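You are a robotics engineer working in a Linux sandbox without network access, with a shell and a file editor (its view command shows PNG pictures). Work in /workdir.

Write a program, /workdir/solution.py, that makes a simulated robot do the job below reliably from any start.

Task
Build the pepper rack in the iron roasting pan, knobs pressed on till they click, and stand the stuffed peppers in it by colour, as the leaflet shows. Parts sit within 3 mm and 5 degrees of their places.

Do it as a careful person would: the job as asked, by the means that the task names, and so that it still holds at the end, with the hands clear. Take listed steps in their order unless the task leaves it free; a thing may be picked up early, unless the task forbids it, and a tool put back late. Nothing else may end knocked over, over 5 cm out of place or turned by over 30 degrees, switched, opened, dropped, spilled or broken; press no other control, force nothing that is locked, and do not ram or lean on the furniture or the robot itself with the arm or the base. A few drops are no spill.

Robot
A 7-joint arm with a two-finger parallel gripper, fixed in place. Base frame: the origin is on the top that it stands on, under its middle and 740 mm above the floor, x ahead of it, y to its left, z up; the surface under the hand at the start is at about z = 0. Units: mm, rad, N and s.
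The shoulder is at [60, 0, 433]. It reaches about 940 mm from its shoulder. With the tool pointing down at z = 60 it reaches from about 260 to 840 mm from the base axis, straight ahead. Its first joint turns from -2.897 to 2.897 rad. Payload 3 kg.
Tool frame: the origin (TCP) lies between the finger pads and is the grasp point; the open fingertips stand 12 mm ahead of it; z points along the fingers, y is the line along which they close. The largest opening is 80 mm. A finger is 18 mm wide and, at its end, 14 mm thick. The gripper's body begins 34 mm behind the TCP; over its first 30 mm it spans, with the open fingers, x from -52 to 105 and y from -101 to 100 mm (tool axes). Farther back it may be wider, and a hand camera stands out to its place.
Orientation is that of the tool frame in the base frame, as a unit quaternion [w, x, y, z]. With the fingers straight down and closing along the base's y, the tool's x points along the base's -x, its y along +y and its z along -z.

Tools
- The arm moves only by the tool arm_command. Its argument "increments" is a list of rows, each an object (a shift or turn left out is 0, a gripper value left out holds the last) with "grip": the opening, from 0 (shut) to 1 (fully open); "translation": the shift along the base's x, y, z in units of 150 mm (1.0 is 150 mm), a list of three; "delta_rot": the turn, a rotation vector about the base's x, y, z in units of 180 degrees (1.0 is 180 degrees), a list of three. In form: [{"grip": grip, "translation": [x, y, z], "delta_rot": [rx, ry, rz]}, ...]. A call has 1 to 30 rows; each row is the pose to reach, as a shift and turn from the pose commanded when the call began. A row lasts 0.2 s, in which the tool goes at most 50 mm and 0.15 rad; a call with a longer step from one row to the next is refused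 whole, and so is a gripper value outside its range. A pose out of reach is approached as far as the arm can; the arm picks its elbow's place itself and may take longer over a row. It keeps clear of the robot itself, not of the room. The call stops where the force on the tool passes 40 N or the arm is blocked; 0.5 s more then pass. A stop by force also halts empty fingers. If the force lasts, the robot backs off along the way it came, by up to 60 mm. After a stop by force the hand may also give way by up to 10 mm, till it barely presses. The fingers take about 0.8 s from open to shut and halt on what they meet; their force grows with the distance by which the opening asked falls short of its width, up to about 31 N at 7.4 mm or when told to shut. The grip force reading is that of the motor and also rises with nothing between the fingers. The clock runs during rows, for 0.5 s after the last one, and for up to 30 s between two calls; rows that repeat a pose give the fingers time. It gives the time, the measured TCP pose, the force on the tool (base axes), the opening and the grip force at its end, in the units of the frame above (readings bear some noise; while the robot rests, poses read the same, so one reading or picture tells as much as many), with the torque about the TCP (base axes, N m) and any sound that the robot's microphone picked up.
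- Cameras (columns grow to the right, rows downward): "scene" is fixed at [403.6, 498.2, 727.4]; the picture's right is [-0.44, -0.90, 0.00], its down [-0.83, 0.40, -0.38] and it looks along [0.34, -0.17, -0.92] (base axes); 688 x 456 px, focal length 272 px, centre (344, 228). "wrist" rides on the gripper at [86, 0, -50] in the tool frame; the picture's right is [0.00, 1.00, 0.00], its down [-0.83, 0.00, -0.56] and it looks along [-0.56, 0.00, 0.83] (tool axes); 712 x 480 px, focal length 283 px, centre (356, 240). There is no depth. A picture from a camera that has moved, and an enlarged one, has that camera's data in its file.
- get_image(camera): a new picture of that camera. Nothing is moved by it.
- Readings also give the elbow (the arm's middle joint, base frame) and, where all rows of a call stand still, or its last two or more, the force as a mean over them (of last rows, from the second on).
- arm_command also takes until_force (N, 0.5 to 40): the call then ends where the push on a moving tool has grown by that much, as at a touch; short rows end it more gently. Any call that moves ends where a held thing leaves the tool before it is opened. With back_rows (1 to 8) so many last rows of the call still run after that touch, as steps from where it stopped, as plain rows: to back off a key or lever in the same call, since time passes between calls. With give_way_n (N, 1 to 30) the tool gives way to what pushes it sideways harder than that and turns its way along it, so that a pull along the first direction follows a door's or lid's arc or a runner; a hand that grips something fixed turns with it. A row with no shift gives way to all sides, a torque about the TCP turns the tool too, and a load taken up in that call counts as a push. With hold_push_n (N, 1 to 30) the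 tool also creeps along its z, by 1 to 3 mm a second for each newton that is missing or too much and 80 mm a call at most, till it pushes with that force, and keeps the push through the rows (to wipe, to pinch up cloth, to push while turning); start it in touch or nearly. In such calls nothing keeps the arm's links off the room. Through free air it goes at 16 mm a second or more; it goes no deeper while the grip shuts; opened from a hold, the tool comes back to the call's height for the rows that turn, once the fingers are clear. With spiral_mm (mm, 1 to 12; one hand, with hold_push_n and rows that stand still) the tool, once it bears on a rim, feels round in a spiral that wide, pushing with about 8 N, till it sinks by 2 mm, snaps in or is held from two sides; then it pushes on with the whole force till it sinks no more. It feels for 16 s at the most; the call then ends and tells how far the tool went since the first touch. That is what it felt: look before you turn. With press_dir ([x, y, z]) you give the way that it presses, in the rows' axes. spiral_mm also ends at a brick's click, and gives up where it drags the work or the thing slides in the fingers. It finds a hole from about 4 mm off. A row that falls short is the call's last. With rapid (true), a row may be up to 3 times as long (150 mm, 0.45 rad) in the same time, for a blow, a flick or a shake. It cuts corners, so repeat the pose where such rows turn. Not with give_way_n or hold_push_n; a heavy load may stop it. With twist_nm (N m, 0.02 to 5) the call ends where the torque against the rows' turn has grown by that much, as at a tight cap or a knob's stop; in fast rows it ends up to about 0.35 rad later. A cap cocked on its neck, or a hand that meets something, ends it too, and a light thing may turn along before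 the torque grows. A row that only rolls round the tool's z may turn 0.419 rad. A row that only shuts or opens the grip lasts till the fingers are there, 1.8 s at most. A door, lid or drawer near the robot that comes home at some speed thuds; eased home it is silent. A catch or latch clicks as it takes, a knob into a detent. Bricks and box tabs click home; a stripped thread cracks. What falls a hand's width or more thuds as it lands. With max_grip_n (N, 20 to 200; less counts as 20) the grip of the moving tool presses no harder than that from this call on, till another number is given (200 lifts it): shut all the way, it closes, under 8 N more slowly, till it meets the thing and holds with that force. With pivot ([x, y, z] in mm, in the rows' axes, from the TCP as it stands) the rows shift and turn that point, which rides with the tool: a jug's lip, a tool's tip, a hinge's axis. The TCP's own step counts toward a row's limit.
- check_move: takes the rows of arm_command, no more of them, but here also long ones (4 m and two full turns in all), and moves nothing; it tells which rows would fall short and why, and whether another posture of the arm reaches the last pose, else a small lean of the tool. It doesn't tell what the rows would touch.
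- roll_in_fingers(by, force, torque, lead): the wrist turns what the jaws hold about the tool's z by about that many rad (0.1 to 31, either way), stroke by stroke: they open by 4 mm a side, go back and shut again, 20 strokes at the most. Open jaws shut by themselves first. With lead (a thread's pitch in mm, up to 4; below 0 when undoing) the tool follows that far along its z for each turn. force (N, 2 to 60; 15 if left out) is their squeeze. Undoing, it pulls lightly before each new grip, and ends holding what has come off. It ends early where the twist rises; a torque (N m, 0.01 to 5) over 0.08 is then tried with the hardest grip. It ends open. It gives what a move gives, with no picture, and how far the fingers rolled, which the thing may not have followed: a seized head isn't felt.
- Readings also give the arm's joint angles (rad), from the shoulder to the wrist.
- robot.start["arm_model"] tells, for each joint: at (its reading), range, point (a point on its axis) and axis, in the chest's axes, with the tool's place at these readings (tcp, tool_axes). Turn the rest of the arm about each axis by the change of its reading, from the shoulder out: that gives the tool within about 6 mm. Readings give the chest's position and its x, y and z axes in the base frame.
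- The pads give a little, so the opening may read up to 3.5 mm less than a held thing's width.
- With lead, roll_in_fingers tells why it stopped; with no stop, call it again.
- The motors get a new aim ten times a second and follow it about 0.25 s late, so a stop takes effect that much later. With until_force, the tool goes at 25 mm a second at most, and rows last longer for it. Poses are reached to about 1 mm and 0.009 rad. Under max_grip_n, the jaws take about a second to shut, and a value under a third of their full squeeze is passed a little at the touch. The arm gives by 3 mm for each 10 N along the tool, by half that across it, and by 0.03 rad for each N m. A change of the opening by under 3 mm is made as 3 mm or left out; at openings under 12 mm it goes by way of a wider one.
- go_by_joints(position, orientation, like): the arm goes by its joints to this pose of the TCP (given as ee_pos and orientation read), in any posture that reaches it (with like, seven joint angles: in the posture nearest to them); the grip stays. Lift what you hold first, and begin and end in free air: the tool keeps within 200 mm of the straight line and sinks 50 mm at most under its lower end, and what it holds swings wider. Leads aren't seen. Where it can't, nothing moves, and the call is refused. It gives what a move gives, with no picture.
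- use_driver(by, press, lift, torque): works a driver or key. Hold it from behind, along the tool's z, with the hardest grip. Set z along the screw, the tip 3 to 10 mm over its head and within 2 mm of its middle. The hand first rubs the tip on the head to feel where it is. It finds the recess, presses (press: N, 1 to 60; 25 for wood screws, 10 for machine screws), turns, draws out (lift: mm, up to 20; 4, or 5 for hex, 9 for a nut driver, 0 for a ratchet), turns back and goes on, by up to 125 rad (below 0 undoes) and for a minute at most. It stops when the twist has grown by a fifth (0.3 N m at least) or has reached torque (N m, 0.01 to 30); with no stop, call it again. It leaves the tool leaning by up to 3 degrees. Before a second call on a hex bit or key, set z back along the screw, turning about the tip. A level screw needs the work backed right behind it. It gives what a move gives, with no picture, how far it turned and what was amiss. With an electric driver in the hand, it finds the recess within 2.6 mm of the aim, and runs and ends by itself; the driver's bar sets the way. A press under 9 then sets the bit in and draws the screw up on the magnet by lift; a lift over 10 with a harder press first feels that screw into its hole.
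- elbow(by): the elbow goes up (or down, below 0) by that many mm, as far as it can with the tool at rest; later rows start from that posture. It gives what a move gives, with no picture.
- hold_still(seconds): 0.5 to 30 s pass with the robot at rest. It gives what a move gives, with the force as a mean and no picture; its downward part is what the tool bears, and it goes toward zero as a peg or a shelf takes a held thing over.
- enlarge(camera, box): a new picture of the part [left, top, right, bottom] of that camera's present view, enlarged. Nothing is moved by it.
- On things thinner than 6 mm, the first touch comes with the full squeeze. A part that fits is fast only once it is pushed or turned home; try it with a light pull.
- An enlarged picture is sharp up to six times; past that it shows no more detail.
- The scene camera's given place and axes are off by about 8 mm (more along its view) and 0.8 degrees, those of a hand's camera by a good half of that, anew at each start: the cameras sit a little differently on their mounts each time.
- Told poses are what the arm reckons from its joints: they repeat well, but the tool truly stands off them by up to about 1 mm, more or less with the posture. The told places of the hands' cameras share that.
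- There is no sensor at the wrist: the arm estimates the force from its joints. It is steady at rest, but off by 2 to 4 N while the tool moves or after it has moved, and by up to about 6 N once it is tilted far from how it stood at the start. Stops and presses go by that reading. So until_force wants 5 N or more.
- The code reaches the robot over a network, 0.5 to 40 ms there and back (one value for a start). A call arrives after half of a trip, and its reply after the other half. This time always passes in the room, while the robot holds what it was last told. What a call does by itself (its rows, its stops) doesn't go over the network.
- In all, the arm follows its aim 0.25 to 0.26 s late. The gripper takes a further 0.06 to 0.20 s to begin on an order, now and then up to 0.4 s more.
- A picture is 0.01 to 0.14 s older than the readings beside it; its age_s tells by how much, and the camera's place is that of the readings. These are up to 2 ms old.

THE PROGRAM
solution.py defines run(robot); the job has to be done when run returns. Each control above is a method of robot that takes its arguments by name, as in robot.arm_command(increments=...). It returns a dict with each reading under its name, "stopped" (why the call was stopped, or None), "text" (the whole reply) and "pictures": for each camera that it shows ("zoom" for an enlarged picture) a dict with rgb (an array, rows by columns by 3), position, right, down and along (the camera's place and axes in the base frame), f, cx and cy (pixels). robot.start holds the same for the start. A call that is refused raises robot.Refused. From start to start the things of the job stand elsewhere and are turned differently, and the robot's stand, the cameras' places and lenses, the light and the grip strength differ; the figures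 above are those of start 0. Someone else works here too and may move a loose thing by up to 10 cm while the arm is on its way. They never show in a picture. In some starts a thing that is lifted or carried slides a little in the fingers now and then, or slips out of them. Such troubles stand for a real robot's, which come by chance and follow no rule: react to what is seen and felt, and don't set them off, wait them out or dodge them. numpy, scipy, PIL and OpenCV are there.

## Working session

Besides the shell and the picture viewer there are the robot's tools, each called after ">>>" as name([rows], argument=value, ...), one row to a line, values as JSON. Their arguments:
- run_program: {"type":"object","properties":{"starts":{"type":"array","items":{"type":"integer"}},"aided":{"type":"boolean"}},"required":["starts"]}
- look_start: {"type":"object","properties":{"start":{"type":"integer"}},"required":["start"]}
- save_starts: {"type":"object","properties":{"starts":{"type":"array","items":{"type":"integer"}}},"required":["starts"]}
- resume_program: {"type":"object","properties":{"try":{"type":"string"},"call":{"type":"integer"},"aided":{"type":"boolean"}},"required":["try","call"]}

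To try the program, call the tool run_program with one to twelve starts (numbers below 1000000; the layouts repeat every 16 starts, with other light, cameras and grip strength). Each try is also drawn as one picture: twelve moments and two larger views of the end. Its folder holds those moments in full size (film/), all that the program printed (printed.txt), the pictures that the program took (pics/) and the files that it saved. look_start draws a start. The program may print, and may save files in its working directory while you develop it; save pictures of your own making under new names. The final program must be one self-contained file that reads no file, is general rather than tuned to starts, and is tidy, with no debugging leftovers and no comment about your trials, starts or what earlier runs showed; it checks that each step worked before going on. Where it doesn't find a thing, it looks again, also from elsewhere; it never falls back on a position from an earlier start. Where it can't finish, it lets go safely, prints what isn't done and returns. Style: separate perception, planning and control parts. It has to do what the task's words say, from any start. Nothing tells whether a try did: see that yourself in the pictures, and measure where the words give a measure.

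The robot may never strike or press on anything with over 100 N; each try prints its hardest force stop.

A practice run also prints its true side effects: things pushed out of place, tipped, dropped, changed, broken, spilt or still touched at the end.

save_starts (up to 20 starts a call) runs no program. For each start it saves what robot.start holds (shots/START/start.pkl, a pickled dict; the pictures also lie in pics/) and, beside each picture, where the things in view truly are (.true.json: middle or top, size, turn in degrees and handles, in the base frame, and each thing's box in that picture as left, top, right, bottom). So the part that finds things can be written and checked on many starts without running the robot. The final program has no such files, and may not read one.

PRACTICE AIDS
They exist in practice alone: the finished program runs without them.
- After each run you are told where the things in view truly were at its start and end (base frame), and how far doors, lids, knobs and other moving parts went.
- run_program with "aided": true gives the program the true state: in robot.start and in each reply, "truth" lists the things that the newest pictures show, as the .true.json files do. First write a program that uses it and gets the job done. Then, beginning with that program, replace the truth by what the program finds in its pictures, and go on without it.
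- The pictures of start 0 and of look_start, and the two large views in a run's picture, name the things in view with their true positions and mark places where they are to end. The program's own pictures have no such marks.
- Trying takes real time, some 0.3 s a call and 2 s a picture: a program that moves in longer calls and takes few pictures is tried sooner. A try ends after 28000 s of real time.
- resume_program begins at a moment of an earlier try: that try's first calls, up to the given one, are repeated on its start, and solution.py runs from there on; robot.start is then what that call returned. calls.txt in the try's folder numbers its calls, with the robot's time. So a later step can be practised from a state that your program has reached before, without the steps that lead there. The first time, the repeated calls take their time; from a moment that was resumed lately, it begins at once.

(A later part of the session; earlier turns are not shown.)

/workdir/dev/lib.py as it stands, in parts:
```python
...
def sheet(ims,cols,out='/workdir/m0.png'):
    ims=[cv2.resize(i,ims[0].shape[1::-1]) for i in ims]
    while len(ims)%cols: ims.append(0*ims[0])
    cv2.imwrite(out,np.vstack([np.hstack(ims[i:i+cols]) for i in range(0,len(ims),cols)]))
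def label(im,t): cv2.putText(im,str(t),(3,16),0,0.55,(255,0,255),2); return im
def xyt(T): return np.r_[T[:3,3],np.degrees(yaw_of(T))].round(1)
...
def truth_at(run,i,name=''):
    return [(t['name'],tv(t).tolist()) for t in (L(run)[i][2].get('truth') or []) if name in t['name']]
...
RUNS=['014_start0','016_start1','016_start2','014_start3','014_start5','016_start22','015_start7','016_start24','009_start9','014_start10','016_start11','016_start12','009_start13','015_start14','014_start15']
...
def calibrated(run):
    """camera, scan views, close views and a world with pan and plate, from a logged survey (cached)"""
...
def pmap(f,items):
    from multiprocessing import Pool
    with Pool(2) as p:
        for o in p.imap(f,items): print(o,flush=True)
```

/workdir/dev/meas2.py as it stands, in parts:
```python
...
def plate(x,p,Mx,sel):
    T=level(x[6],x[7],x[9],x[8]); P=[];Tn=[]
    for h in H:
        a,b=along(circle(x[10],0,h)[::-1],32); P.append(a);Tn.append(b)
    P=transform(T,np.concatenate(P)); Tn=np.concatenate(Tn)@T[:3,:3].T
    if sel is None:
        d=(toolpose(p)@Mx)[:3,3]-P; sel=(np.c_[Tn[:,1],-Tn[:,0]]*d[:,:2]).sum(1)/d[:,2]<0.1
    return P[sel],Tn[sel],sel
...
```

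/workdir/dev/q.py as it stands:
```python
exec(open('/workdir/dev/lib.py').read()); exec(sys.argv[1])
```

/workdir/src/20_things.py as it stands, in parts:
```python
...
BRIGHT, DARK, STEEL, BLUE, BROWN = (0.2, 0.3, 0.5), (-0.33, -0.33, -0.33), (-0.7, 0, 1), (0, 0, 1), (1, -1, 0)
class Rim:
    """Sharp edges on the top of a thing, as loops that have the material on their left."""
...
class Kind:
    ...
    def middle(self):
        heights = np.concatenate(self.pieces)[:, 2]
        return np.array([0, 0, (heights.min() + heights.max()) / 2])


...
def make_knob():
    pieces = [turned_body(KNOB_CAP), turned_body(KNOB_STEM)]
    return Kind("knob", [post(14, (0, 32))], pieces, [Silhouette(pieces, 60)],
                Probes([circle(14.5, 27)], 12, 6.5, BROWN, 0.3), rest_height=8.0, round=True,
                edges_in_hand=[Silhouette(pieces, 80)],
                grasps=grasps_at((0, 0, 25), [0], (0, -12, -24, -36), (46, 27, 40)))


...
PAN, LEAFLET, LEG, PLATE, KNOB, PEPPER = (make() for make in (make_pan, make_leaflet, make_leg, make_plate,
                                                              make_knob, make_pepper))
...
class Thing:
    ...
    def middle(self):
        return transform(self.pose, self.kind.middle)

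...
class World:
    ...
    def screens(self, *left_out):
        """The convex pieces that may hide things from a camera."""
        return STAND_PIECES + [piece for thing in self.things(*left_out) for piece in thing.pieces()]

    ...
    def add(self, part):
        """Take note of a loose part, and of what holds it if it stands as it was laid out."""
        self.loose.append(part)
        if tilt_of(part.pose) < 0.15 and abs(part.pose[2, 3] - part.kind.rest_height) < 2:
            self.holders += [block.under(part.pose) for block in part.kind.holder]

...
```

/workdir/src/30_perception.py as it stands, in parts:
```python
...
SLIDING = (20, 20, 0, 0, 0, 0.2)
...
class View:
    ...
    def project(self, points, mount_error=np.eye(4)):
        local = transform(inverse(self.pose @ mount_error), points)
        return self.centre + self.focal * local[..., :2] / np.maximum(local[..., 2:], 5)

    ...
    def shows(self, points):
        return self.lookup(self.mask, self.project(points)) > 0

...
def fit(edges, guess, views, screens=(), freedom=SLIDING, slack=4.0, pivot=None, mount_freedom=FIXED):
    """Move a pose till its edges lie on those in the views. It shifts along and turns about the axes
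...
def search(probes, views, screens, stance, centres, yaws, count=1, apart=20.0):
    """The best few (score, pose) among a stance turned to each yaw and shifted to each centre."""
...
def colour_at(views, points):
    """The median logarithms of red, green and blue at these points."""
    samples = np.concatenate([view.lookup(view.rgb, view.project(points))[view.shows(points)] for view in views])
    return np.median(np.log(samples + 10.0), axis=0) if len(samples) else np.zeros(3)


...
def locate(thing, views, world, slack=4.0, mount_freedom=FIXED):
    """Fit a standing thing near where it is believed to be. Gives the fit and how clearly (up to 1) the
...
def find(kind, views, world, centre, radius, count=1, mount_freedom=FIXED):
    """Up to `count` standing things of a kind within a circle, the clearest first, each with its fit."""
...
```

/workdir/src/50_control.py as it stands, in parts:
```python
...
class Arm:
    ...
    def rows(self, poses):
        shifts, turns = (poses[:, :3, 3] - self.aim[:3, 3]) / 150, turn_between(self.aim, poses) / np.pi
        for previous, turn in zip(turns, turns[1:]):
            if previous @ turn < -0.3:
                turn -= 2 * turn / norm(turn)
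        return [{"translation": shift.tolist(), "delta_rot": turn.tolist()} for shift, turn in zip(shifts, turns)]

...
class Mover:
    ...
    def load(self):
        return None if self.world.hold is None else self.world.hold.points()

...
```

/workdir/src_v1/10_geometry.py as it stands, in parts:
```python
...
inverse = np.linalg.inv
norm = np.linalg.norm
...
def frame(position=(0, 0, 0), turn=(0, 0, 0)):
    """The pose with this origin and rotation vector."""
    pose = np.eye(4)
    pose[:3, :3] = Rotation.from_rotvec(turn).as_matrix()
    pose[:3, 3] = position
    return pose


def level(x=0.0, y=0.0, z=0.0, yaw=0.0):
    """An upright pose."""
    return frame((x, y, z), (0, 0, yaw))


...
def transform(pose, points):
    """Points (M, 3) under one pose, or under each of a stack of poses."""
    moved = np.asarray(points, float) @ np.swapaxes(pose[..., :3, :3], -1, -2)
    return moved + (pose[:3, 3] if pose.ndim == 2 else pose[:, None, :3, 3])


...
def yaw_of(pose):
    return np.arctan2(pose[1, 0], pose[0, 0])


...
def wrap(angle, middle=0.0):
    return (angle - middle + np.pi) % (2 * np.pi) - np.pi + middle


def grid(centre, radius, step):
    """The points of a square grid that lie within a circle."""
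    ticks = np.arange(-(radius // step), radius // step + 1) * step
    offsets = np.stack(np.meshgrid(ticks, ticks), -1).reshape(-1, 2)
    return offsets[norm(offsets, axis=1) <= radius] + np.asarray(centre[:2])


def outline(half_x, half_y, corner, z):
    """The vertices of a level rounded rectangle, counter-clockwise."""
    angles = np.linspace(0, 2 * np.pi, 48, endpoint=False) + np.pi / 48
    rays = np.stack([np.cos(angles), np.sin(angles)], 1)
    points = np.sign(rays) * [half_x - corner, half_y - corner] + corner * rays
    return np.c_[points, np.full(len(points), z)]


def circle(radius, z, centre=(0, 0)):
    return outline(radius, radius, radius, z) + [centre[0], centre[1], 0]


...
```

View /workdir/start0/pics/000_scene.png

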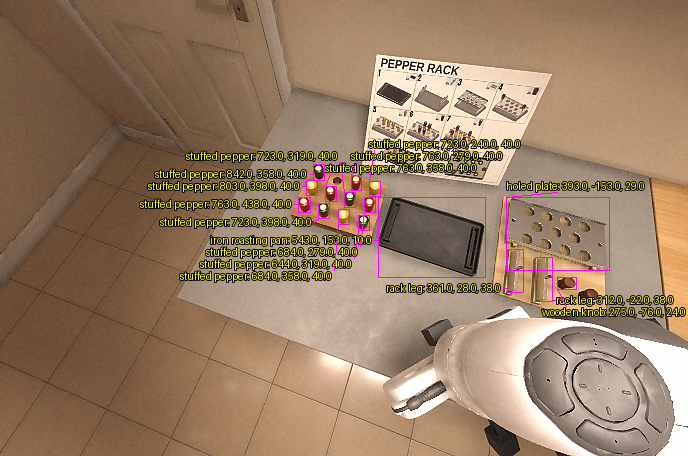

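```bash
cd /workdir && cat runs/016_start24/out.txt | cut -c1-220 | head -120; for f in dev/b1.py dev/b2.py dev/b3.py dev/b4.py; do echo "## $f"; cat $f | cut -c1-220; done
```

```text
[16] find pan 1 of 1 ['[555, 148, 0]'] | [(0.93, 0.63, 555, 148), (0.57, 0.38, -1, -563), (0.39, 0.39, 734, 305), (0.66, 0.45, 535, 128)]
[16] find leaflet 1 of 1 ['[738, 83, 0]'] | [(0.67, 0.68, 738, 83), (0.67, 0.68, 738, 83), (0.32, 0.68, 760, 222), (0.38, 0.62, 759, 227)]
[16] find plate 1 of 1 ['[383, -152, 22]'] | [(0.99, 0.92, 383, -152), (0.77, 0.7, 347, -186), (0.65, 0.61, 336, -137), (0.76, 0.69, 420, -118)]
[32]  see plate sup 1.00 clear 0.97 doubt 0.94 [-0.3, -0.2] 1.3
[32] find leg 2 of 2 ['[303, -21, 8]', '[353, 28, 8]'] | [(0.97, 0.73, 303, -21), (0.84, 0.76, 353, 28), (0.69, 0.49, 318, -36), (0.65, 0.54, 290, -8), (0.53, 0.57, 368, 13)]
[32] find knob 1 of 2 ['[253, -70, 8]'] | [(1.0, 0.46, 253, -70), (0.88, 0.49, 164, -116), (0.15, 0.36, 173, -300)]
[35] find knob 0 of 1 [] | [(0.49, 0.4, 186, -123), (1.0, 0.49, 164, -116), (0.59, 0.0, 253, -76)]
[38] find knob 1 of 1 ['[165, -117, 8]'] | [(1.0, 0.49, 165, -117)]
[41]  see pan sup 1.00 clear 0.76 doubt 0.15 [0.8, -0.1] 1.5
[41] find pepper 11 of 11 ['g[641, 325, 5]', 'g[721, 327, 5]', 'r[682, 287, 5]', 'r[760, 368, 5]', 'r[762, 289, 5]', 'g[840, 370, 5]', 'y[724, 249, 5]', 'y[800, 409, 5]', 'y[680, 367, 5]', 'g[719, 407, 5]', 'r[757, 447, 
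[44] find pepper 11 of 11 ['g[724, 319, 5]', 'r[765, 281, 5]', 'y[726, 240, 5]', 'r[763, 360, 5]', 'g[722, 398, 5]', 'y[801, 400, 5]', 'g[842, 361, 5]', 'r[761, 439, 5]', 'g[645, 317, 5]', 'r[686, 279, 5]', 'y[683, 358, 
[48] TAKE leg 4.0 [9.0, -15.0] [-6.0, -15.0] [0.0, 0.0, 56.0] 63.3
[49]  see leg sup 0.95 clear 0.76 doubt 0.07 [4.3, 1.3] 0.3
[59]  hand leg sup 0.81 doubt 0.15 [0.0, 0.6, -0.3] [-0.6, 0.1, 0.7]
[60]  see pan sup 1.00 clear 0.81 doubt 0.39 [1.2, -1.5] -0.0
[64]  seated [0.1, 0.1, -0.2] [] True
[68]  see pan sup 0.98 clear 0.81 doubt 0.14 [0.1, -0.0] -0.0
[68]  see leg sup 0.78 clear 0.76 doubt 0.17 [-0.5, -0.2] -0.3
[72] TAKE leg 2.8 [-41.0, -30.0] [-54.0, -30.0] [0.0, 0.0, 43.0] 86.0
[73]  see leg sup 0.47 clear -0.73 doubt 0.14 [0.4, -1.1] -0.0
[73] Setback: the leg is not where it was.
[78]  see pan sup 1.00 clear 0.88 doubt 0.14 [-1.6, 1.3] 0.1
[84]  see plate sup 0.85 clear 0.86 doubt 0.19 [2.9, 2.2] 0.0
[84]  see knob sup 1.00 clear 0.47 doubt 0.18 [3.0, 1.8] 0.0
[84]  see knob sup 0.95 clear 0.54 doubt 0.33 [2.4, 2.1] 0.0
[84] find leg 1 of 1 ['[306, -19, 8]'] | [(1.0, 0.92, 306, -19), (0.74, 0.7, 318, -31), (0.65, 0.66, 288, -1), (0.32, 0.69, 317, -119)]
[88] TAKE leg 2.8 [-41.0, -30.0] [-54.0, -30.0] [0.0, 0.0, 43.0] 100.8
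[89]  see leg sup 0.91 clear 0.88 doubt 0.14 [1.1, 0.5] 0.3
[99]  hand leg sup 0.91 doubt 1.78 [-6.1, 0.7, -16.4] [-2.2, -18.4, 0.0]
[100]  see pan sup 0.80 clear 0.85 doubt 0.09 [-1.2, 2.7] -0.0
[103]  hand leg sup 0.84 doubt 1.83 [-0.7, 0.0, -0.1] [-0.1, -0.7, -0.0]
[104]  see pan sup 0.71 clear 0.85 doubt 0.13 [1.7, -0.8] -0.5
[109] Setback: the leg did not go home.
[112]  hand leg sup 0.80 doubt 1.52 [-1.6, 0.5, -3.2] [-0.4, -0.4, 0.0]
[113]  see pan sup 0.70 clear 0.85 doubt 0.12 [0.2, -0.1] -0.0
[116]  seated [-1.9, -0.7, -2.3] [] True
[120]  see pan sup 0.74 clear 0.86 doubt 0.12 [-0.3, 0.4] 0.1
[120]  see leg sup 0.99 clear 0.90 doubt 0.12 [-0.1, -0.2] 0.3
[124] TAKE plate 0.5 [-21.0, -0.0] [-62.0, -0.0] [0.0, 0.0, 3.0] 132.1
[125]  see plate sup 0.95 clear 0.85 doubt 0.10 [-2.5, -1.4] 0.0
[135]  hand plate sup 0.81 doubt 0.09 [0.4, -1.0, 0.6] [-1.0, -0.3, 0.0]
[136]  see pan sup 0.89 clear 0.79 doubt 0.19 [-0.3, -1.5] 0.5
[140]  seated [0.1, -0.3, 0.4] [] True
[144]  see pan sup 0.69 clear 0.77 doubt 0.09 [-0.4, -0.7] 0.1
[144]  see plate sup 0.92 clear 0.71 doubt 0.10 [0.4, -0.0] 0.6
[148] TAKE knob 3.9 [32.0, -36.0] [-51.0, -36.0] [0.0, 0.0, 25.0] 155.9
[149]  see knob sup 1.00 clear 0.41 doubt 0.07 [-1.2, 4.9] 0.0
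[160]  hand knob sup 0.96 doubt 0.16 [-0.6, 0.8, 1.5] [0.8, -0.2, 0.0]
[161]  see pan sup 0.85 clear 0.00 doubt 0.08 [2.9, -0.6] 0.3
[166]  seated [0.9, 0.0, 1.5] ['snap'] True
[170]  see pan sup 0.89 clear 0.00 doubt 0.09 [0.0, 0.1] -0.3
[170]  see knob sup 1.00 clear 0.69 doubt 0.10 [0.4, -0.3] 0.0
[175] TAKE knob 1.6 [4.0, -36.0] [6.0, -36.0] [0.0, 0.0, 25.0] 186.9
[176]  see knob sup 0.93 clear 0.52 doubt 0.05 [0.4, 2.9] 0.0
[186]  hand knob sup 0.98 doubt 0.17 [-1.0, 0.9, 1.0] [0.5, -0.1, -0.0]
[187]  see pan sup 0.65 clear 0.00 doubt 0.14 [-1.0, 4.0] 0.3
[192] Setback: the knob did not go home.
[195]  hand knob sup 0.96 doubt 0.18 [0.0, 0.0, 0.0] [-0.1, 1.0, -0.0]
[196]  see pan sup 0.65 clear -0.41 doubt 0.12 [-4.7, 0.0] -0.2
[199]  hand knob sup 0.96 doubt 0.18 [-0.0, -0.0, 0.0] [0.0, 0.0, 0.0]
[200]  see pan sup 0.76 clear 0.00 doubt 0.19 [1.0, -0.7] -0.1
[205]  seated [1.0, 0.2, 1.5] ['snap'] True
[209]  see pan sup 0.69 clear 0.00 doubt 0.14 [0.5, 0.6] 0.5
[209]  see knob sup 0.92 clear 0.71 doubt 0.10 [0.3, 1.1] 0.0
[213] TAKE yellow pepper 0.4 [-15.0, -0.0] [-4.0, -0.0] [0.0, 0.0, 62.0] 220.5
[214]  see yellow pepper sup 1.00 clear 0.80 doubt 0.05 [-0.0, 1.0] 0.0
[224]  hand yellow pepper sup 0.79 doubt 0.18 [-0.2, 0.7, -0.1] [-0.5, -0.2, -0.0]
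[225]  see pan sup 0.25 clear 0.00 doubt 0.16 [2.0, -0.6] -1.3
[228]  see pan sup 1.00 clear 0.00 doubt 0.11 [1.9, -3.3] -0.2
[233]  hand yellow pepper sup 0.77 doubt 0.17 [0.1, -0.0, -0.1] [-0.0, -0.0, 0.0]
[234]  see pan sup 0.80 clear 0.00 doubt 0.08 [1.0, -1.2] 0.1
[238]  seated [0.3, 0.5, -0.0] [] True
[242]  see pan sup 0.77 clear 0.00 doubt 0.08 [-0.0, 0.0] -0.0
[242]  see yellow pepper sup 1.00 clear 0.76 doubt 0.13 [0.5, -0.0] 0.0
[246] TAKE yellow pepper 0.4 [-5.0, -0.0] [2.0, -0.0] [0.0, 0.0, 62.0] 250.2
[247]  see yellow pepper sup 1.00 clear 0.78 doubt 0.05 [-3.3, -0.2] 0.0
[255]  hand yellow pepper sup 0.66 doubt 0.20 [-0.4, 0.7, -0.2] [-0.4, -0.1, 0.0]
[256]  see pan sup 0.91 clear 0.00 doubt 0.09 [-1.9, 1.5] -0.4
[260]  seated [-0.0, -0.2, -0.1] [] True
[264]  see pan sup 0.90 clear 0.00 doubt 0.10 [-0.2, 0.0] 0.0
[264]  see yellow pepper sup 1.00 clear 0.71 doubt 0.20 [0.3, -0.7] 0.0
[270] TAKE yellow pepper 3.6 [152.0, -24.0] [-1.0, -24.0] [0.0, 0.0, 66.0] 277.7
[271]  see yellow pepper sup 1.00 clear 0.88 doubt 0.05 [1.6, -2.9] 0.0
[280]  hand yellow pepper sup 0.55 doubt 0.17 [-0.7, 0.7, 1.0] [-0.4, -0.2, 0.0]
[281]  see pan sup 1.00 clear 0.00 doubt 0.12 [0.9, 0.3] 0.3
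[283]  seated [0.5, 0.5, 1.0] [] True
[287]  see pan sup 1.00 clear 0.00 doubt 0.12 [-0.0, -0.3] -0.0
[287]  see yellow pepper sup 0.88 clear 0.89 doubt 0.25 [0.6, 0.4] 0.0
[292] TAKE green pepper 0.8 [-11.0, -0.0] [-67.0, -0.0] [0.0, 0.0, 62.0] 306.9
[293]  see green pepper sup 1.00 clear 0.81 doubt 0.05 [-1.5, -0.2] 0.0
[301]  hand green pepper sup 0.69 doubt 0.22 [-0.4, 0.6, -0.5] [-0.6, 0.3, 0.0]
[302]  see pan sup 0.72 clear 0.78 doubt 0.12 [1.4, -0.9] -0.2
[306]  seated [-0.6, 0.4, -0.5] [] True
[310]  see pan sup 0.76 clear 0.79 doubt 0.10 [-0.0, 0.1] 0.0
[310]  see green pepper sup 1.00 clear 0.76 doubt 0.09 [-1.3, -0.4] 0.0
[316] TAKE green pepper 7.1 [185.0, -32.0] [-64.0, -32.0] [0.0, 0.0, 66.0] 340.2
[317]  see green pepper sup 1.00 clear 0.89 doubt 0.05 [0.9, -3.6] 0.0
[328]  hand green pepper sup 0.55 doubt 0.20 [-0.9, 0.8, 2.0] [-0.2, -0.2, -0.0]
[329]  see pan sup 0.78 clear 0.77 doubt 0.10 [-0.2, 2.2] -0.2
[333]  seated [0.2, -0.4, 0.1] [] True
[337]  see pan sup 0.77 clear 0.77 doubt 0.09 [0.1, -0.0] 0.2
[337]  see green pepper sup 0.97 clear 0.86 doubt 0.08 [0.1, 0.3] 0.0
[342] TAKE green pepper 0.7 [-13.0, -0.0] [-59.0, -0.0] [0.0, 0.0, 62.0] 374.7
[343]  see green pepper sup 1.00 clear 0.78 doubt 0.05 [-1.3, 1.5] 0.0
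[353]  hand green pepper sup 0.68 doubt 0.18 [-0.5, 0.5, -0.4] [-0.3, -0.3, 0.0]
[354]  see pan sup 0.94 clear 0.00 doubt 0.12 [-1.2, -3.4] 0.2
[357]  hand green pepper sup 0.70 doubt 0.19 [0.0, -0.1, -0.0] [0.1, -0.0, 0.0]
[358]  see pan sup 0.97 clear 0.00 doubt 0.11 [-0.2, 0.2] -0.1
[362]  seated [1.4, 0.9, -0.3] [] True
[366]  see pan sup 0.98 clear 0.00 doubt 0.10 [-0.1, 0.0] -0.0
[366]  see green pepper sup 1.00 clear 0.81 doubt 0.14 [0.3, 0.5] 0.0
[370] TAKE green pepper 2.0 [-16.0, -0.0] [-55.0, -0.0] [0.0, 0.0, 62.0] 402.4
[371]  see green pepper sup 1.00 clear 0.85 doubt 0.05 [0.4, -0.2] 0.0
[381]  hand green pepper sup 0.71 doubt 0.18 [0.3, 0.3, -0.5] [-0.3, -0.0, -0.0]
[382]  see pan sup 0.97 clear 0.00 doubt 0.09 [-0.8, 0.6] 0.0
[386]  seated [0.2, 0.3, -0.2] [] True
[390]  see pan sup 0.99 clear 0.00 doubt 0.10 [-0.1, 0.3] -0.0
[390]  see green pepper sup 1.00 clear 0.78 doubt 0.14 [0.1, 0.1] 0.0
[394] TAKE red pepper 3.1 [-102.0, -12.0] [-69.0, -12.0] [0.0, 0.0, 62.0] 429.8
[395]  see red pepper sup 1.00 clear 0.78 doubt 0.05 [0.5, -0.3] 0.0
## dev/b1.py
exec(open('/workdir/dev/lib.py').read())
from multiprocessing import Pool
RUNS=['014_start0','016_start1','016_start2','014_start3','014_start5','016_start22','015_start7','016_start24','009_start9','014_start10','016_start11','016_start12','009_start13','015_start14','014_start15','009_start6
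def scan_views(run,cam):
    idx=[i for i,(n,k,r) in enumerate(L(run)) if n=='get_image' and 'wrist' in r['pictures']][:8]
    vs=[view_at(run,i,cam.mount) for i in idx]
    for v in vs: v.camera=cam
    return vs
def one(run):
    cam=Camera(told_mount(run)); vs=scan_views(run,cam); w=World(); out=[run]; PAN.least_merit=.3
    (pan,r),=find(PAN,vs,w,(250,0),620,mount_freedom=MOUNT_ERROR); cam.mount=cam.mount@r.mount_error; w.set_pan(pan)
    (plate,r),=find(PLATE,vs,w,(250,0),620,mount_freedom=MOUNT_ERROR); cam.mount=cam.mount@r.mount_error; w.add(plate)
    for cue in (BRIGHT,(-0.5,0,1.5)):
        LEAFLET.probes.cue=cue; LEAFLET.edges[0].cue=cue
        c=search(LEAFLET.probes,vs,w.screens(),level(),grid((250,0),620,14),np.arange(0,2*np.pi,0.084),6,60)
        row=[]
        for s,p in c:
            if transform(inverse(p),np.zeros(3))[1]>-200: continue
            r,cl=locate(Thing(LEAFLET,p),vs,w,21)
            row.append((round(float(r.support*cl),2),round(float(s),2),round(float(r.support),2),round(float(cl),2),xyt(r.pose)[[0,1,3]].round().astype(int).tolist()))
        row.sort(reverse=True); row=row[:1]+[e[:4] for e in row[1:] if norm(np.subtract(e[4][:2],row[0][4][:2]))>20][:1]
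        out.append(str(row))
    return ' '.join(out)
if __name__=='__main__':
    for o in Pool(2).imap(one,RUNS): print(o)
## dev/b2.py
exec(open('/workdir/dev/b1.py').read().split("def one")[0])
def one(run):
    cam=Camera(told_mount(run)); vs=scan_views(run,cam); w=World(); out=[run]
    for kind in (PLATE,PAN):
        gap, size = kind.probes.gap, norm(kind.probes.spots[0, :, :2], axis=1).max()
        c=search(kind.probes,vs,w.screens(),level(z=kind.rest_height),grid((250,0),620,0.8*gap),np.arange(0,np.pi,1.2*gap/size),4)
        row=[]
        for s,p in c:
            r,cl=locate(Thing(kind,p),vs,w,1.2*gap,MOUNT_ERROR)
            row.append((round(float(r.support*cl),2),round(float(s),2),round(float(r.support),2),round(float(cl),2),xyt(r.pose)[[0,1]].round().astype(int).tolist(),r))
        row.sort(key=lambda e:-e[0]); r=row[0][5]; cam.mount=cam.mount@r.mount_error
        row=[row[0][:5]]+[e[:4] for e in row[1:] if norm(np.subtract(e[4],row[0][4]))>20][:1]
        out.append(str(row))
    return ' '.join(out)+str(truth_at(run,0,'pan')[0][1][:2])
if __name__=='__main__':
    for o in Pool(2).imap(one,RUNS): print(o)
    run=RUNS[0]; sheet([draw(v,[]) for v in scan_views(run,Camera(told_mount(run)))],4); im=cv2.imread('m0.png'); cv2.imwrite('m0.png',cv2.resize(im,None,fx=.55,fy=.55,interpolation=cv2.INTER_AREA))
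## dev/b3.py
exec(open('/workdir/dev/b1.py').read().split("def one")[0])
def close_views(run,cam,n=5):
    idx=[i for i,(n_,k,r) in enumerate(L(run)) if n_=='get_image' and 'wrist' in r['pictures']][8:8+n]
    vs=[view_at(run,i,cam.mount) for i in idx]
    for v in vs: v.camera=cam
    return vs
def show(run,m):
    e=inverse(told_mount(run))@m; return str(e[:3,3].round(1))+str(np.degrees(turn_between(np.eye(4),e)).round(2))
def one(run):
    cam=Camera(told_mount(run)); vs=scan_views(run,cam); cs=close_views(run,cam); w=World(); out=[run]
    PAN.least_merit=.3
    (pan,r),=find(PAN,vs,w,(250,0),620,mount_freedom=MOUNT_ERROR); cam.mount=cam.mount@r.mount_error; w.set_pan(pan)
    out.append('%.2f'%r.support)
    (plate,r),=find(PLATE,vs,w,(250,0),620,mount_freedom=MOUNT_ERROR); cam.mount=cam.mount@r.mount_error
    m0=cam.mount; out.append('scan'+show(run,m0))
    for views in (cs,cs+vs):
        r,c=locate(plate,views,w,9,MOUNT_ERROR); out.append('%.2f %.2f'%(r.support,r.doubt)+show(run,m0@r.mount_error))
    return ' '.join(out)+str((xyt(r.pose)[[0,1]]-truth_at(run,0,'plate')[0][1][:2]).round(1))
if __name__=='__main__':
    for o in Pool(2).imap(one,[f'01{k}_start{s}' for s in (1,2,11,12,22,24) for k in (5,6)]+['014_start0','014_start10']): print(o.replace('  ',' ').replace('[ ','['))
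## dev/b4.py
exec(open('/workdir/dev/lib.py').read())
ims=[]
for run,p in (('016_start11',(499,185,-92)),('016_start12',(449,-258,-136)),('015_start7',(506,-117,-144))):
    cam,vs,cs,w=calibrated(run)
    T=level(p[0],p[1],0,np.radians(p[2])); P=transform(T,LEAFLET.edges[0].points)
    vs.sort(key=lambda v:-v.shows(P).sum())
    pic=with_rgb(L(run)[0][2])['pictures']['scene']; sv=View(pic,Camera(np.eye(4)),camera_pose(pic))
    ims+=[draw(v,[(LEAFLET.edges,T)],(534,360)) for v in vs[:2]+[sv]]
sheet(ims,3)
```

```bash
cd /workdir && cat > dev/b5.py <<'EOF'
exec(open('/workdir/dev/lib.py').read())
def knobs_true(run):
    out=[]
    for i in range(0,45):
        for n,p in truth_at(run,i,'knob'):
            if all(norm(np.subtract(p[:2],q[:2]))>5 for q in out): out.append(p)
    return out
def one(run):
    cam,vs,cs,w=calibrated(run); ks=knobs_true(run); rows=[]
    for k in ks[:1]:
        T=level(k[0],k[1],8)
        on=colour_at(cs,transform(T,circle(6,31))); side=colour_at(cs,transform(T,circle(26,0)))
        rows.append(str((on-side).round(2))+str(np.exp(side).round()-10))
    return run+' '+str(len(ks))+' '.join(rows)
if __name__=='__main__':
    R=[r for r in RUNS if r[:3]>'013']
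    pmap(one,R)
    ims=[]
    for run in R[:12]:
        cam,vs,cs,w=calibrated(run); ks=knobs_true(run); c=np.mean([k[:3] for k in ks],0)
        v=max(cs,key=lambda v:v.shows(np.array([k[:3] for k in ks])).sum()-norm(v.project(c)-v.centre)/1000); u=v.project(c).astype(int)
        im=cv2.copyMakeBorder(v.rgb[:,:,::-1],200,200,200,200,0)[u[1]+100:u[1]+300,u[0]+70:u[0]+330]
        ims.append(label(cv2.resize(im,(390,300)),run))
    sheet(ims,4)
EOF
OMP_NUM_THREADS=1 python dev/b5.py 2>&1 | cut -c1-200 | tail -20
```

```text
014_start0 1[-0.23 -0.44 -0.36][194. 161. 112.]
016_start1 1[-0.27 -0.44 -0.29][171. 133.  88.]
016_start2 1[-0.32 -0.5  -0.36][166. 140.  99.]
014_start3 1[-0.3  -0.51 -0.42][112.  88.  58.]
014_start5 1[-0.3  -0.53 -0.46][211. 181. 133.]
016_start22 1[-0.28 -0.46 -0.38][175. 143. 102.]
015_start7 1[-0.3  -0.51 -0.42][183. 145. 101.]
016_start24 1[-0.34 -0.55 -0.49][200. 162. 113.]
014_start10 1[-0.32 -0.6  -0.58][221. 182. 128.]
016_start11 1[-0.29 -0.51 -0.41][157. 131.  96.]
016_start12 1[-0.15 -0.31 -0.18][177. 149. 108.]
015_start14 1[-0.27 -0.49 -0.43][226. 198. 146.]
014_start15 1[-0.26 -0.45 -0.34][167. 141. 106.]
```

View /workdir/m0.png

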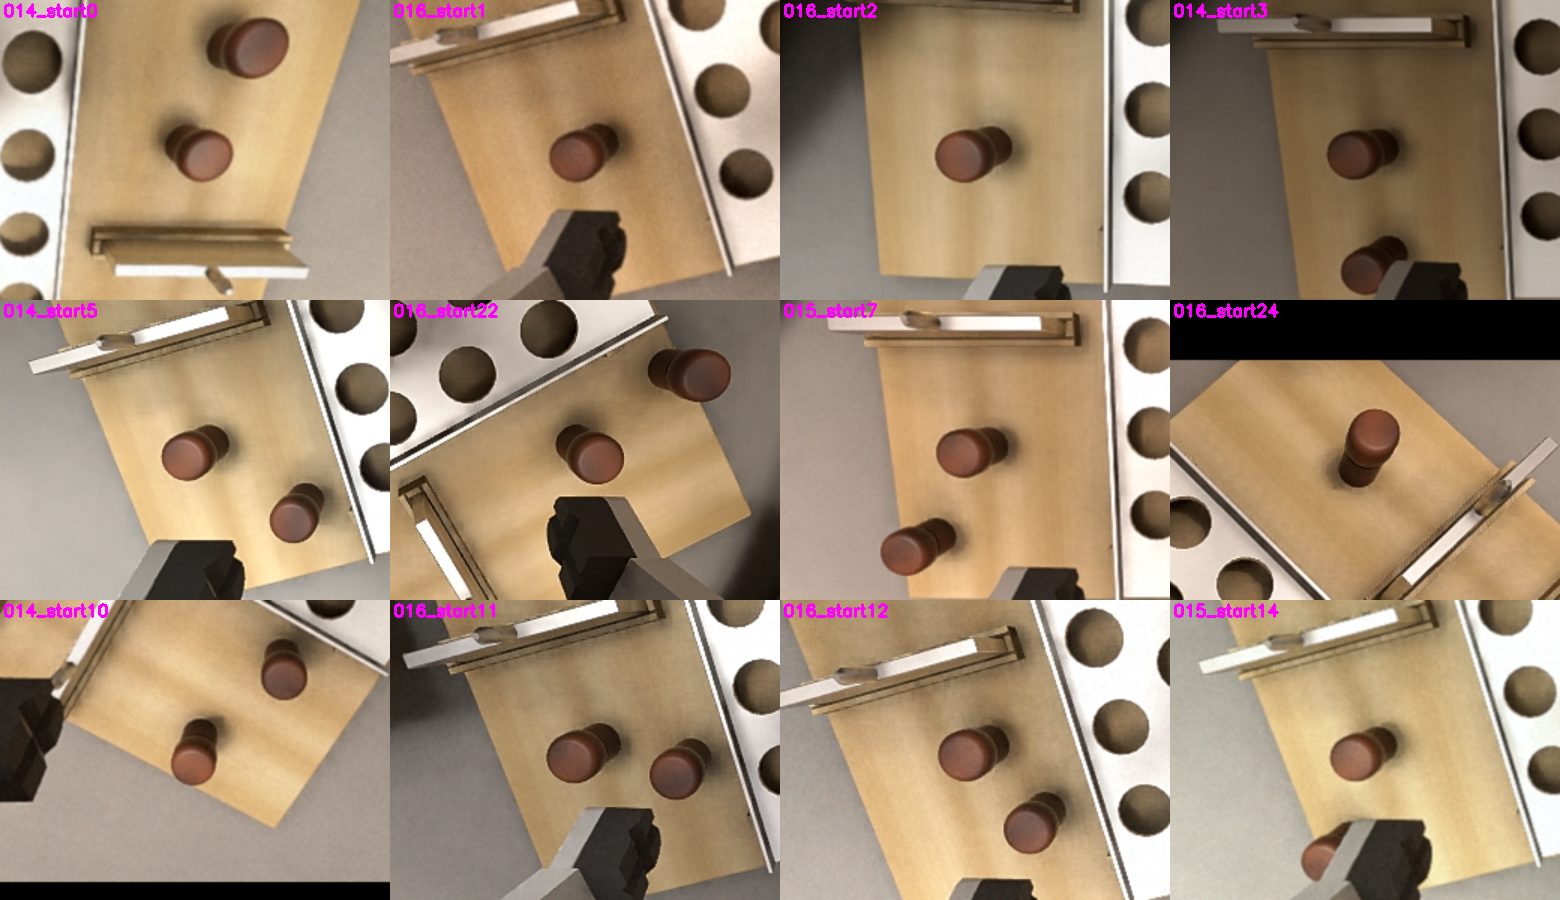

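```bash
cd /workdir && cat > dev/b5.py <<'EOF'
exec(open('/workdir/dev/lib.py').read())
def one(run):
    cam,vs,cs,w=calibrated(run); rows=[]; plate=w.loose[0]
    for p,_ in find(LEG,cs,w,plate.middle,260,2): w.add(p)
    for cue,sc in (((1,-1.5,0.5),0.15),):
        KNOB.probes.cue,KNOB.probes.scale=cue,sc
        for views in (cs,cs[:1],cs[2:3],vs):
            KNOB.least_merit=0.05
            f=find(KNOB,views,w,plate.middle,260,3)
            rows.append(str([(round(float(r.support),2),round(float(locate(t,views,w)[1]),2)) for t,r in f]).replace(' ',''))
    return run+' '+' | '.join(rows)
if __name__=='__main__':
    pmap(one,[r for r in RUNS if r[:3]>'013'])
EOF
OMP_NUM_THREADS=1 python dev/b5.py 2>&1 | cut -c1-220 | tail -20
```

```text
014_start0 [(1.0,0.78),(1.0,0.78),(0.38,0.19)] | [(1.0,0.79),(1.0,0.78)] | [(1.0,0.77),(0.57,0.55)] | [(1.0,0.82),(1.0,0.8),(0.43,0.23)]
016_start1 [(0.86,0.82),(0.88,0.79)] | [(1.0,0.75)] | [(1.0,0.79),(1.0,0.77)] | [(0.97,0.83),(0.97,0.77)]
016_start2 [(0.86,0.76),(0.4,0.73),(0.33,0.36)] | [(1.0,0.69)] | [(1.0,0.68),(0.41,0.71)] | [(0.91,0.82),(0.4,0.81),(0.36,0.17)]
014_start3 [(1.0,0.82),(0.99,0.79),(0.3,0.33)] | [(1.0,0.74),(1.0,0.69),(0.4,0.31)] | [(1.0,0.79),(0.99,0.76),(0.22,0.29)] | [(1.0,0.82),(1.0,0.71),(0.44,0.35)]
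014_start5 [(0.99,0.84),(0.99,0.81)] | [(1.0,0.8),(1.0,0.72)] | [(1.0,0.82),(1.0,0.73)] | [(1.0,0.87),(0.99,0.86)]
016_start22 [(0.99,0.85),(1.0,0.73),(0.47,0.46)] | [(1.0,0.79),(1.0,0.71),(0.39,0.43)] | [(1.0,0.8),(1.0,0.51)] | [(1.0,0.84),(0.95,0.82),(0.49,0.39)]
015_start7 [(0.99,0.85),(1.0,0.81)] | [(1.0,0.76),(1.0,0.76)] | [(1.0,0.77),(1.0,0.76)] | [(0.98,0.84),(1.0,0.75)]
016_start24 [(1.0,0.83),(0.99,0.8)] | [(1.0,0.78),(1.0,0.76)] | [(1.0,0.77)] | [(1.0,0.84),(0.98,0.78)]
014_start10 [(0.98,0.86),(0.99,0.83),(0.49,0.48)] | [(1.0,0.77),(0.99,0.78)] | [(0.96,0.76),(0.55,0.35),(0.5,0.34)] | [(1.0,0.82),(1.0,0.75),(0.57,0.44)]
016_start11 [(0.97,0.83),(0.94,0.82),(0.34,0.45)] | [(1.0,0.78),(1.0,0.77)] | [(1.0,0.75),(1.0,0.75),(0.43,0.31)] | [(0.97,0.88),(0.96,0.88),(0.47,0.3)]
016_start12 [(1.0,0.85),(0.98,0.8),(0.35,0.34)] | [(1.0,0.79),(1.0,0.73)] | [(1.0,0.81),(1.0,0.74),(0.49,0.21)] | [(0.98,0.81),(1.0,0.79),(0.51,0.42)]
015_start14 [(1.0,0.84),(0.99,0.83),(0.29,0.17)] | [(1.0,0.79)] | [(1.0,0.79),(0.99,0.76)] | [(1.0,0.81),(1.0,0.79),(0.36,0.32)]
014_start15 [(1.0,0.79),(1.0,0.78)] | [(1.0,0.75),(1.0,0.74)] | [(1.0,0.73),(0.49,0.56)] | [(0.98,0.87),(1.0,0.81)]
```

```bash
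cd /workdir && sed -i 's/BRIGHT, DARK, STEEL, BLUE, BROWN = .*/BRIGHT, DARK, STEEL, BLUE = (0.2, 0.3, 0.5), (-0.33, -0.33, -0.33), (-0.7, 0, 1), (0, 0, 1)\nREDDISH = (1, -1.5, 0.5)/; s/12, 6.5, BROWN, 0.3)/12, 6.5, REDDISH, 0.15)/' src/20_things.py && python dev/q.py "
run='016_start2'
cam,vs,cs,w=calibrated(run); KNOB.least_merit=0.05
f=find(KNOB,cs,w,w.loose[0].middle,260,2)
for t,r in f: print(xyt(t.pose),r.support)
print(set(str(x) for i in range(len(L(run))) for x in truth_at(run,i,'knob')))
t=f[1][0]; ims=[]
for v in cs+vs:
    if v.shows(t.middle):
        u=v.project(t.middle).astype(int); im=cv2.copyMakeBorder(draw(v,[(KNOB.edges,t.pose)]),200,200,200,200,0)[u[1]+140:u[1]+260,u[0]+120:u[0]+280]; ims.append(cv2.resize(im,(400,300)))
sheet(ims[:8],4)
" | cut -c1-300; python - <<'EOF'
import json,glob
for f in glob.glob('/workdir/shots/2/**/*scene*.true.json',recursive=True):
    d=json.load(open(f)); d=d if isinstance(d,list) else d.get('things',d)
    print([ (t['name'],t['centre']) for t in d if 'knob' in t['name']])
EOF
```

```text
[ 104.4 -225.     8.     0. ] 0.861764705882353
[  48.2 -307.4    8.     0. ] 0.4019607843137255
{"('wooden knob', [105.0, -225.0, 24.0, -76.0, 0.0])"}
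[('wooden knob', [105.0, -225.0, 24.0])]
```

View /workdir/m0.png

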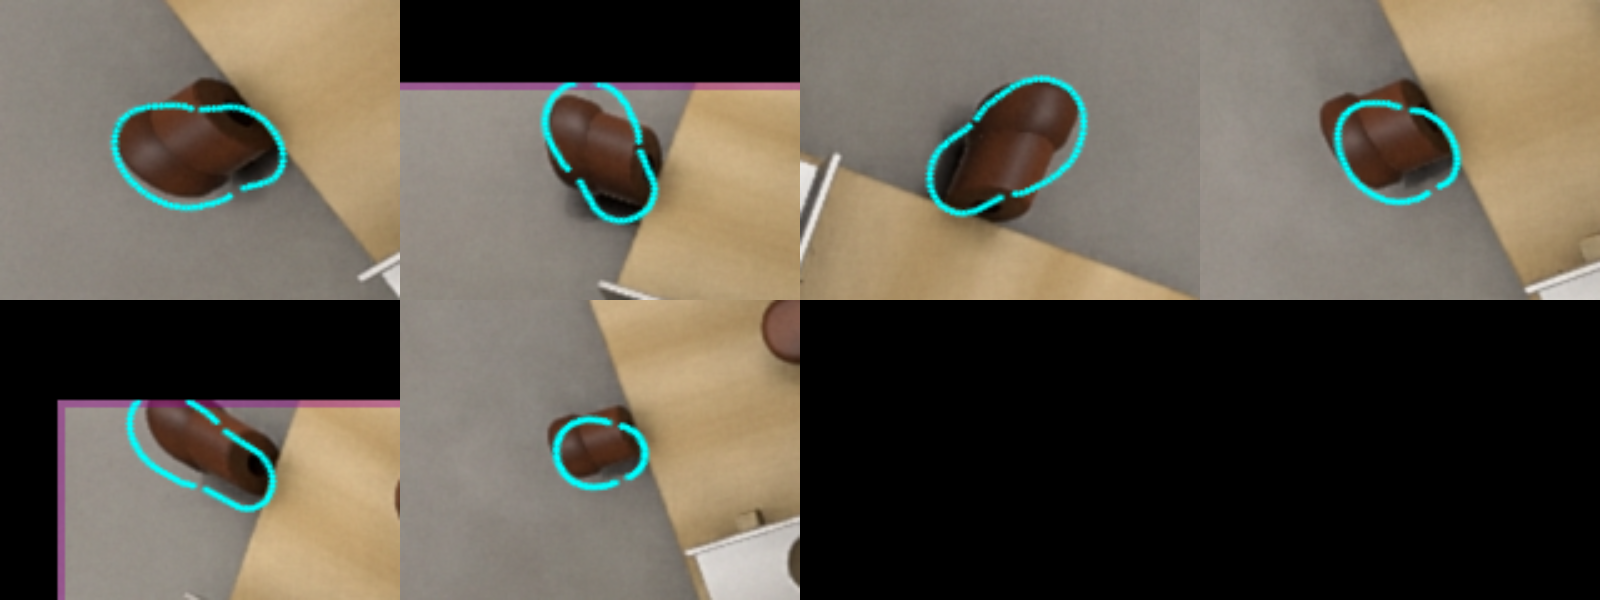

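```bash
cd /workdir && python dev/q.py "
ims=[]
for run in ('015_start2','016_start2'):
    cam=Camera(told_mount(run)); P=np.array([60,-280,15.])
    pic=with_rgb(L(run)[0][2])['pictures']['scene']; sv=View(pic,Camera(np.eye(4)),camera_pose(pic))
    idx=image_calls(run)[:8]; vs=[('scene',sv)]+list(zip(idx,views_from(run,idx,cam)))
    k=0
    for n,v in vs:
        if v.shows(P) and k<4:
            k+=1;u=v.project(P).astype(int); im=cv2.copyMakeBorder(v.rgb[:,:,::-1],200,200,200,200,0)[u[1]+110:u[1]+290,u[0]+80:u[0]+320]; ims.append(label(cv2.resize(im,(400,300)),run+' '+str(n)))
sheet(ims,4)
" | cut -c1-300; ls runs/016_start2 runs/015_start2; cat runs/016_start2/printed.txt | head -5 | cut -c1-300
```

```text
runs/015_start2:
calls.txt
dev.pkl
film
film.png
log.pkl
out.txt
pics
printed.txt
solution.py

runs/016_start2:
calls.txt
dev.pkl
film
film.png
log.pkl
out.txt
pics
printed.txt
solution.py
cpu 17 calls 53 [50] Giving up: a knob was not found.
```

View /workdir/m0.png

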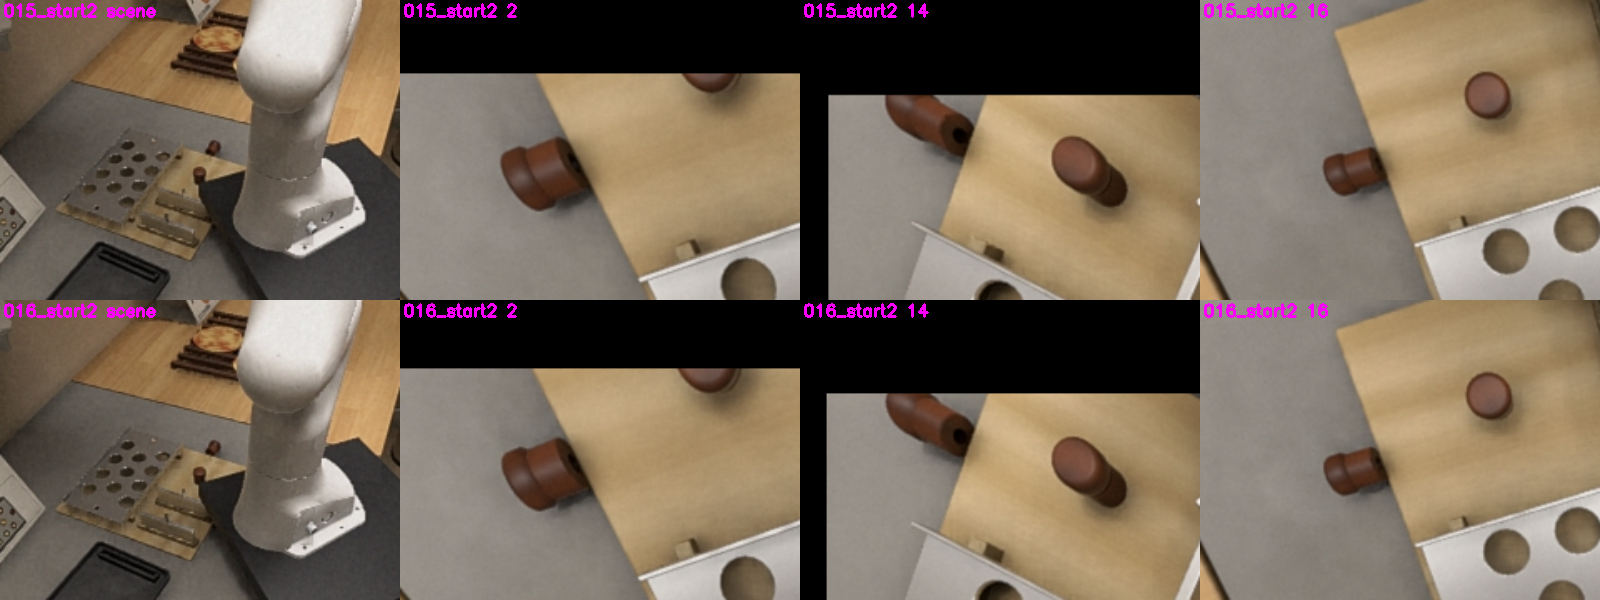

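```bash
cd /workdir && cat dev/t2.py dev/t7.py | cut -c1-240; cat > dev/b6.py <<'EOF'
exec(open('/workdir/dev/lib.py').read())
def model(hx,hy,y0,ang):
    slope = frame(turn=(np.radians(ang), 0, 0))
    return [Rim([transform(slope, outline(hx, hy, 0.5, 0) + (0, hy+y0, 0))],140,BRIGHT)]
def one(run):
    cam,vs,cs,w=calibrated(run); az=np.arctan2(*w.pan.middle[1::-1])
    c=search(LEAFLET.probes,vs,w.screens(),level(),grid(w.pan.middle,320,14),az-np.arange(0,np.pi,0.084),4)
    rs=[locate(Thing(LEAFLET,p),vs,w,21) for s,p in c]; r,cl=max(rs,key=lambda e:e[0].support*e[1])
    out=[fit(model(*m),r.pose,vs,w.screens(),SLIDING,6).support for m in ((210,148.5,0,60),(212,150.5,0,60),(214,152.5,0,60),(212,150.5,2,60),(212,150.5,0,62),(212,150.5,0,58),(210,148.5,4,60))]
    loc=transform(inverse(r.pose),np.zeros(3))
    return f'{run} {xyt(r.pose)} az {np.degrees(wrap(yaw_of(r.pose)-az+np.pi/2)):.0f} base {loc[:2].round()} pan {transform(inverse(r.pose),w.pan.middle)[:2].round()} cl {cl:.2f} {np.round(out,2)}'
if __name__=='__main__': pmap(one,RUNS)
EOF
OMP_NUM_THREADS=1 python dev/b6.py 2>&1 | cut -c1-220 | tail -20
```

```text
exec(open('dev/lib.py').read())
LF=pickle.load(open('dev/leaflets.pkl','rb'))
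LF[6]=LF[13]=LF[0]; LF[12]=LF[1]; LF[11]=level(486,257,0,np.radians(-90))
def truth(i):
    out={}
    for c in('scene','wrist'):
        for x in json.load(open(f'shots/{i}/pics/000_{c}.true.json'))['things']: out[(x['name'],tuple(x['centre']))]=x
    return list(out.values())
KN={'iron roasting pan':PAN,'rack leg':LEG,'holed plate':PLATE,'wooden knob':KNOB,'stuffed pepper':PEPPER}
def world_of(i):
    w=World(); w.leaflet=Thing(LEAFLET,LF[i]); cols='red green red red green green green yellow yellow yellow yellow'.split()
    cols=['red','green','red','red','green','green','green','green','yellow','yellow','yellow']; cols[1]='green'; cols[7]='red'
    for x in truth(i):
        k=KN[x['name']]; t=Thing(k,level(*x['centre'][:2],k.rest_height,np.radians(x['yaw'])))
        if k is PEPPER: t.colour=cols.pop(0)
        if k is PAN: w.pan=t
        else: w.loose.append(t); w.note_holder(t)
    return w
if __name__=='__main__':
  s=pickle.load(open('shots/0/start.pkl','rb')); K=Kinematics(s)
  for R,z,h,l in((860,68,180,-30),(860,68,180,-25),(843,68,180,-20),(843,68,180,-15),(828,68,180,-15),(828,68,180,-10),(789,68,0,0),(770,25,0,0),(190,120,0,0),(190,120,0,-10),(235,150,0,0),(157,90,0,-30)):
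    a,ok=K.solve(from_polar([[0.3,R,z,np.radians(h),np.radians(l),0]])); print(R,z,h,l,ok,a[0])
  for i in map(int,sys.argv[1:]):
    s=pickle.load(open(f'shots/{i}/start.pkl','rb')); w=world_of(i); pl=Planner(s,w); t0=time.time(); out=[]
    for kind,colour,seats in STEPS:
        for seat in seats:
            parts=w.supply(kind,colour)
            if not parts: continue
            plans=[(pl.transfers(p,w.pan.pose@seat),p) for p in parts]; good=[p for p in plans if p[0]]
            if not good: out.append(f'{kind.name} NONE'); part=parts[0]; w.loose.remove(part)
            else:
                pls,part=min(good,key=lambda p:p[0][0][0]); c,g,pick,place=pls[0]; w.loose.remove(part)
                load=np.concatenate([b.under(inverse(pick)@part.pose).surface(8) for b in kind.blocks])
                try: n=len(pl.route(raised(pick,kind.hover),raised(place,kind.hover),g.width,load))
                except Setback: n='NOROUTE'
                a=np.degrees(polar(pick)); b=np.degrees(polar(place))
                out.append(f'{kind.name[:2]} c{c:.1f} l{a[4]:.0f} h{a[3]:.0f}/{b[3]:.0f} r{n}'+(f' {g.tool[:3,3].astype(int)}' if g.cost>abs(a[4])/25+.1 else '') if c>3.5 or n=='NOROUTE' or n>25 else '.')
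            part.seat=seat; part.pose=w.pan.pose@seat; w.built.append(part)
    print(i,round(time.time()-t0),' | '.join(out))
exec(open('dev/t2.py').read().split("if __name__")[0])
for i in map(int,sys.argv[1:]):
    s=pickle.load(open(f'shots/{i}/start.pkl','rb')); w=world_of(i); pl=Planner(s,w); G=LEG.grasps
    parts=w.supply(LEG); out=[]
    pk=[pl.best_turns(p,p.pose,[g.opening for g in G])[1] for p in parts]
    ps=[pl.best_turns(parts[0],w.pan.pose@st,[g.release for g in G])[1] for st in STEPS[0][2]]
    gc=np.array([g.cost for g in G])
    for a,A in enumerate(pk):
        for b,B in enumerate(ps):
            c=A+B+gc; j=c.argmin(); g=G[j]
            out.append(f'{a}>{b} '+(f'{c[j]:.1f} {g.tool[1:3,3].astype(int).tolist()} h{np.degrees(tool_angles(g.tool)[0]):.0f} l{np.degrees(tool_angles(g.tool)[1]):.0f}' if np.isfinite(c[j]) else f'-- ({np.isfinite(A).sum()},{np.isfinite(B
    print(i,' | '.join(out))
014_start0 [ 715.7   47.9    0.  -125.1] az -51 base [ 451. -558.] pan [  17. -203.] cl 0.61 [0.65 0.75 0.76 0.81 0.83 0.72 0.99]
016_start1 [ 465.4 -187.6    0.  -125.4] az -17 base [ 117. -488.] pan [  33. -207.] cl 0.54 [0.73 0.81 0.75 0.77 0.72 0.68 0.88]
016_start2 [ 565.9 -129.     0.  -135. ] az -45 base [ 309. -491.] pan [  29. -212.] cl 0.49 [0.7  0.63 0.64 0.69 0.58 0.61 0.9 ]
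014_start3 [ 428.  -250.2    0.  -134.5] az -33 base [ 121. -481.] pan [ -84. -161.] cl 0.74 [0.61 0.71 0.67 0.72 0.68 0.64 0.86]
014_start5 [488.3 183.3   0.  -85.3] az -10 base [ 142. -502.] pan [  94. -213.] cl 0.50 [0.65 0.71 0.69 0.86 0.73 0.69 0.93]
016_start22 [ 687.7  -26.6    0.  -134.1] az -59 base [ 460. -512.] pan [  -5. -229.] cl 0.66 [0.62 0.63 0.67 0.9  0.76 0.67 0.97]
015_start7 [ 505.2 -116.5    0.  -144. ] az -44 base [ 340. -391.] pan [ 111. -153.] cl 0.52 [0.56 0.63 0.58 0.71 0.58 0.58 0.95]
016_start24 [ 735.6   82.1    0.  -128.3] az -53 base [ 521. -526.] pan [  62. -182.] cl 0.69 [0.71 0.74 0.78 0.87 0.77 0.72 0.98]
009_start9 [ 736.2  103.5    0.  -134.4] az -58 base [ 589. -453.] pan [ 114. -160.] cl 0.66 [0.75 0.82 0.9  0.94 0.79 0.67 0.92]
014_start10 [657.   51.5   0.  -43.5] az 59 base [-441. -490.] pan [ -10. -230.] cl 0.63 [0.61 0.6  0.63 0.76 0.64 0.59 0.95]
016_start11 [498.8 185.9   0.  -91.7] az -35 base [ 200. -493.] pan [  -9. -196.] cl 0.55 [0.75 0.82 0.77 0.87 0.78 0.76 0.9 ]
016_start12 [ 448.8 -257.     0.  -135.9] az -24 base [ 144. -497.] pan [  -3. -165.] cl 0.68 [0.79 0.81 0.82 0.83 0.81 0.74 0.9 ]
009_start13 [ 720.5   41.9    0.  -129.5] az -51 base [ 491. -529.] pan [  76. -197.] cl 0.72 [0.59 0.75 0.8  0.83 0.76 0.62 0.9 ]
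015_start14 [ 470.9 -211.7    0.  -132.6] az -25 base [ 163. -490.] pan [  39. -222.] cl 0.53 [0.74 0.81 0.8  0.89 0.76 0.7  0.9 ]
014_start15 [481.4 243.9   0.  -85.8] az -30 base [ 208. -498.] pan [  49. -221.] cl 0.55 [0.75 0.73 0.75 0.86 0.84 0.67 0.93]
```

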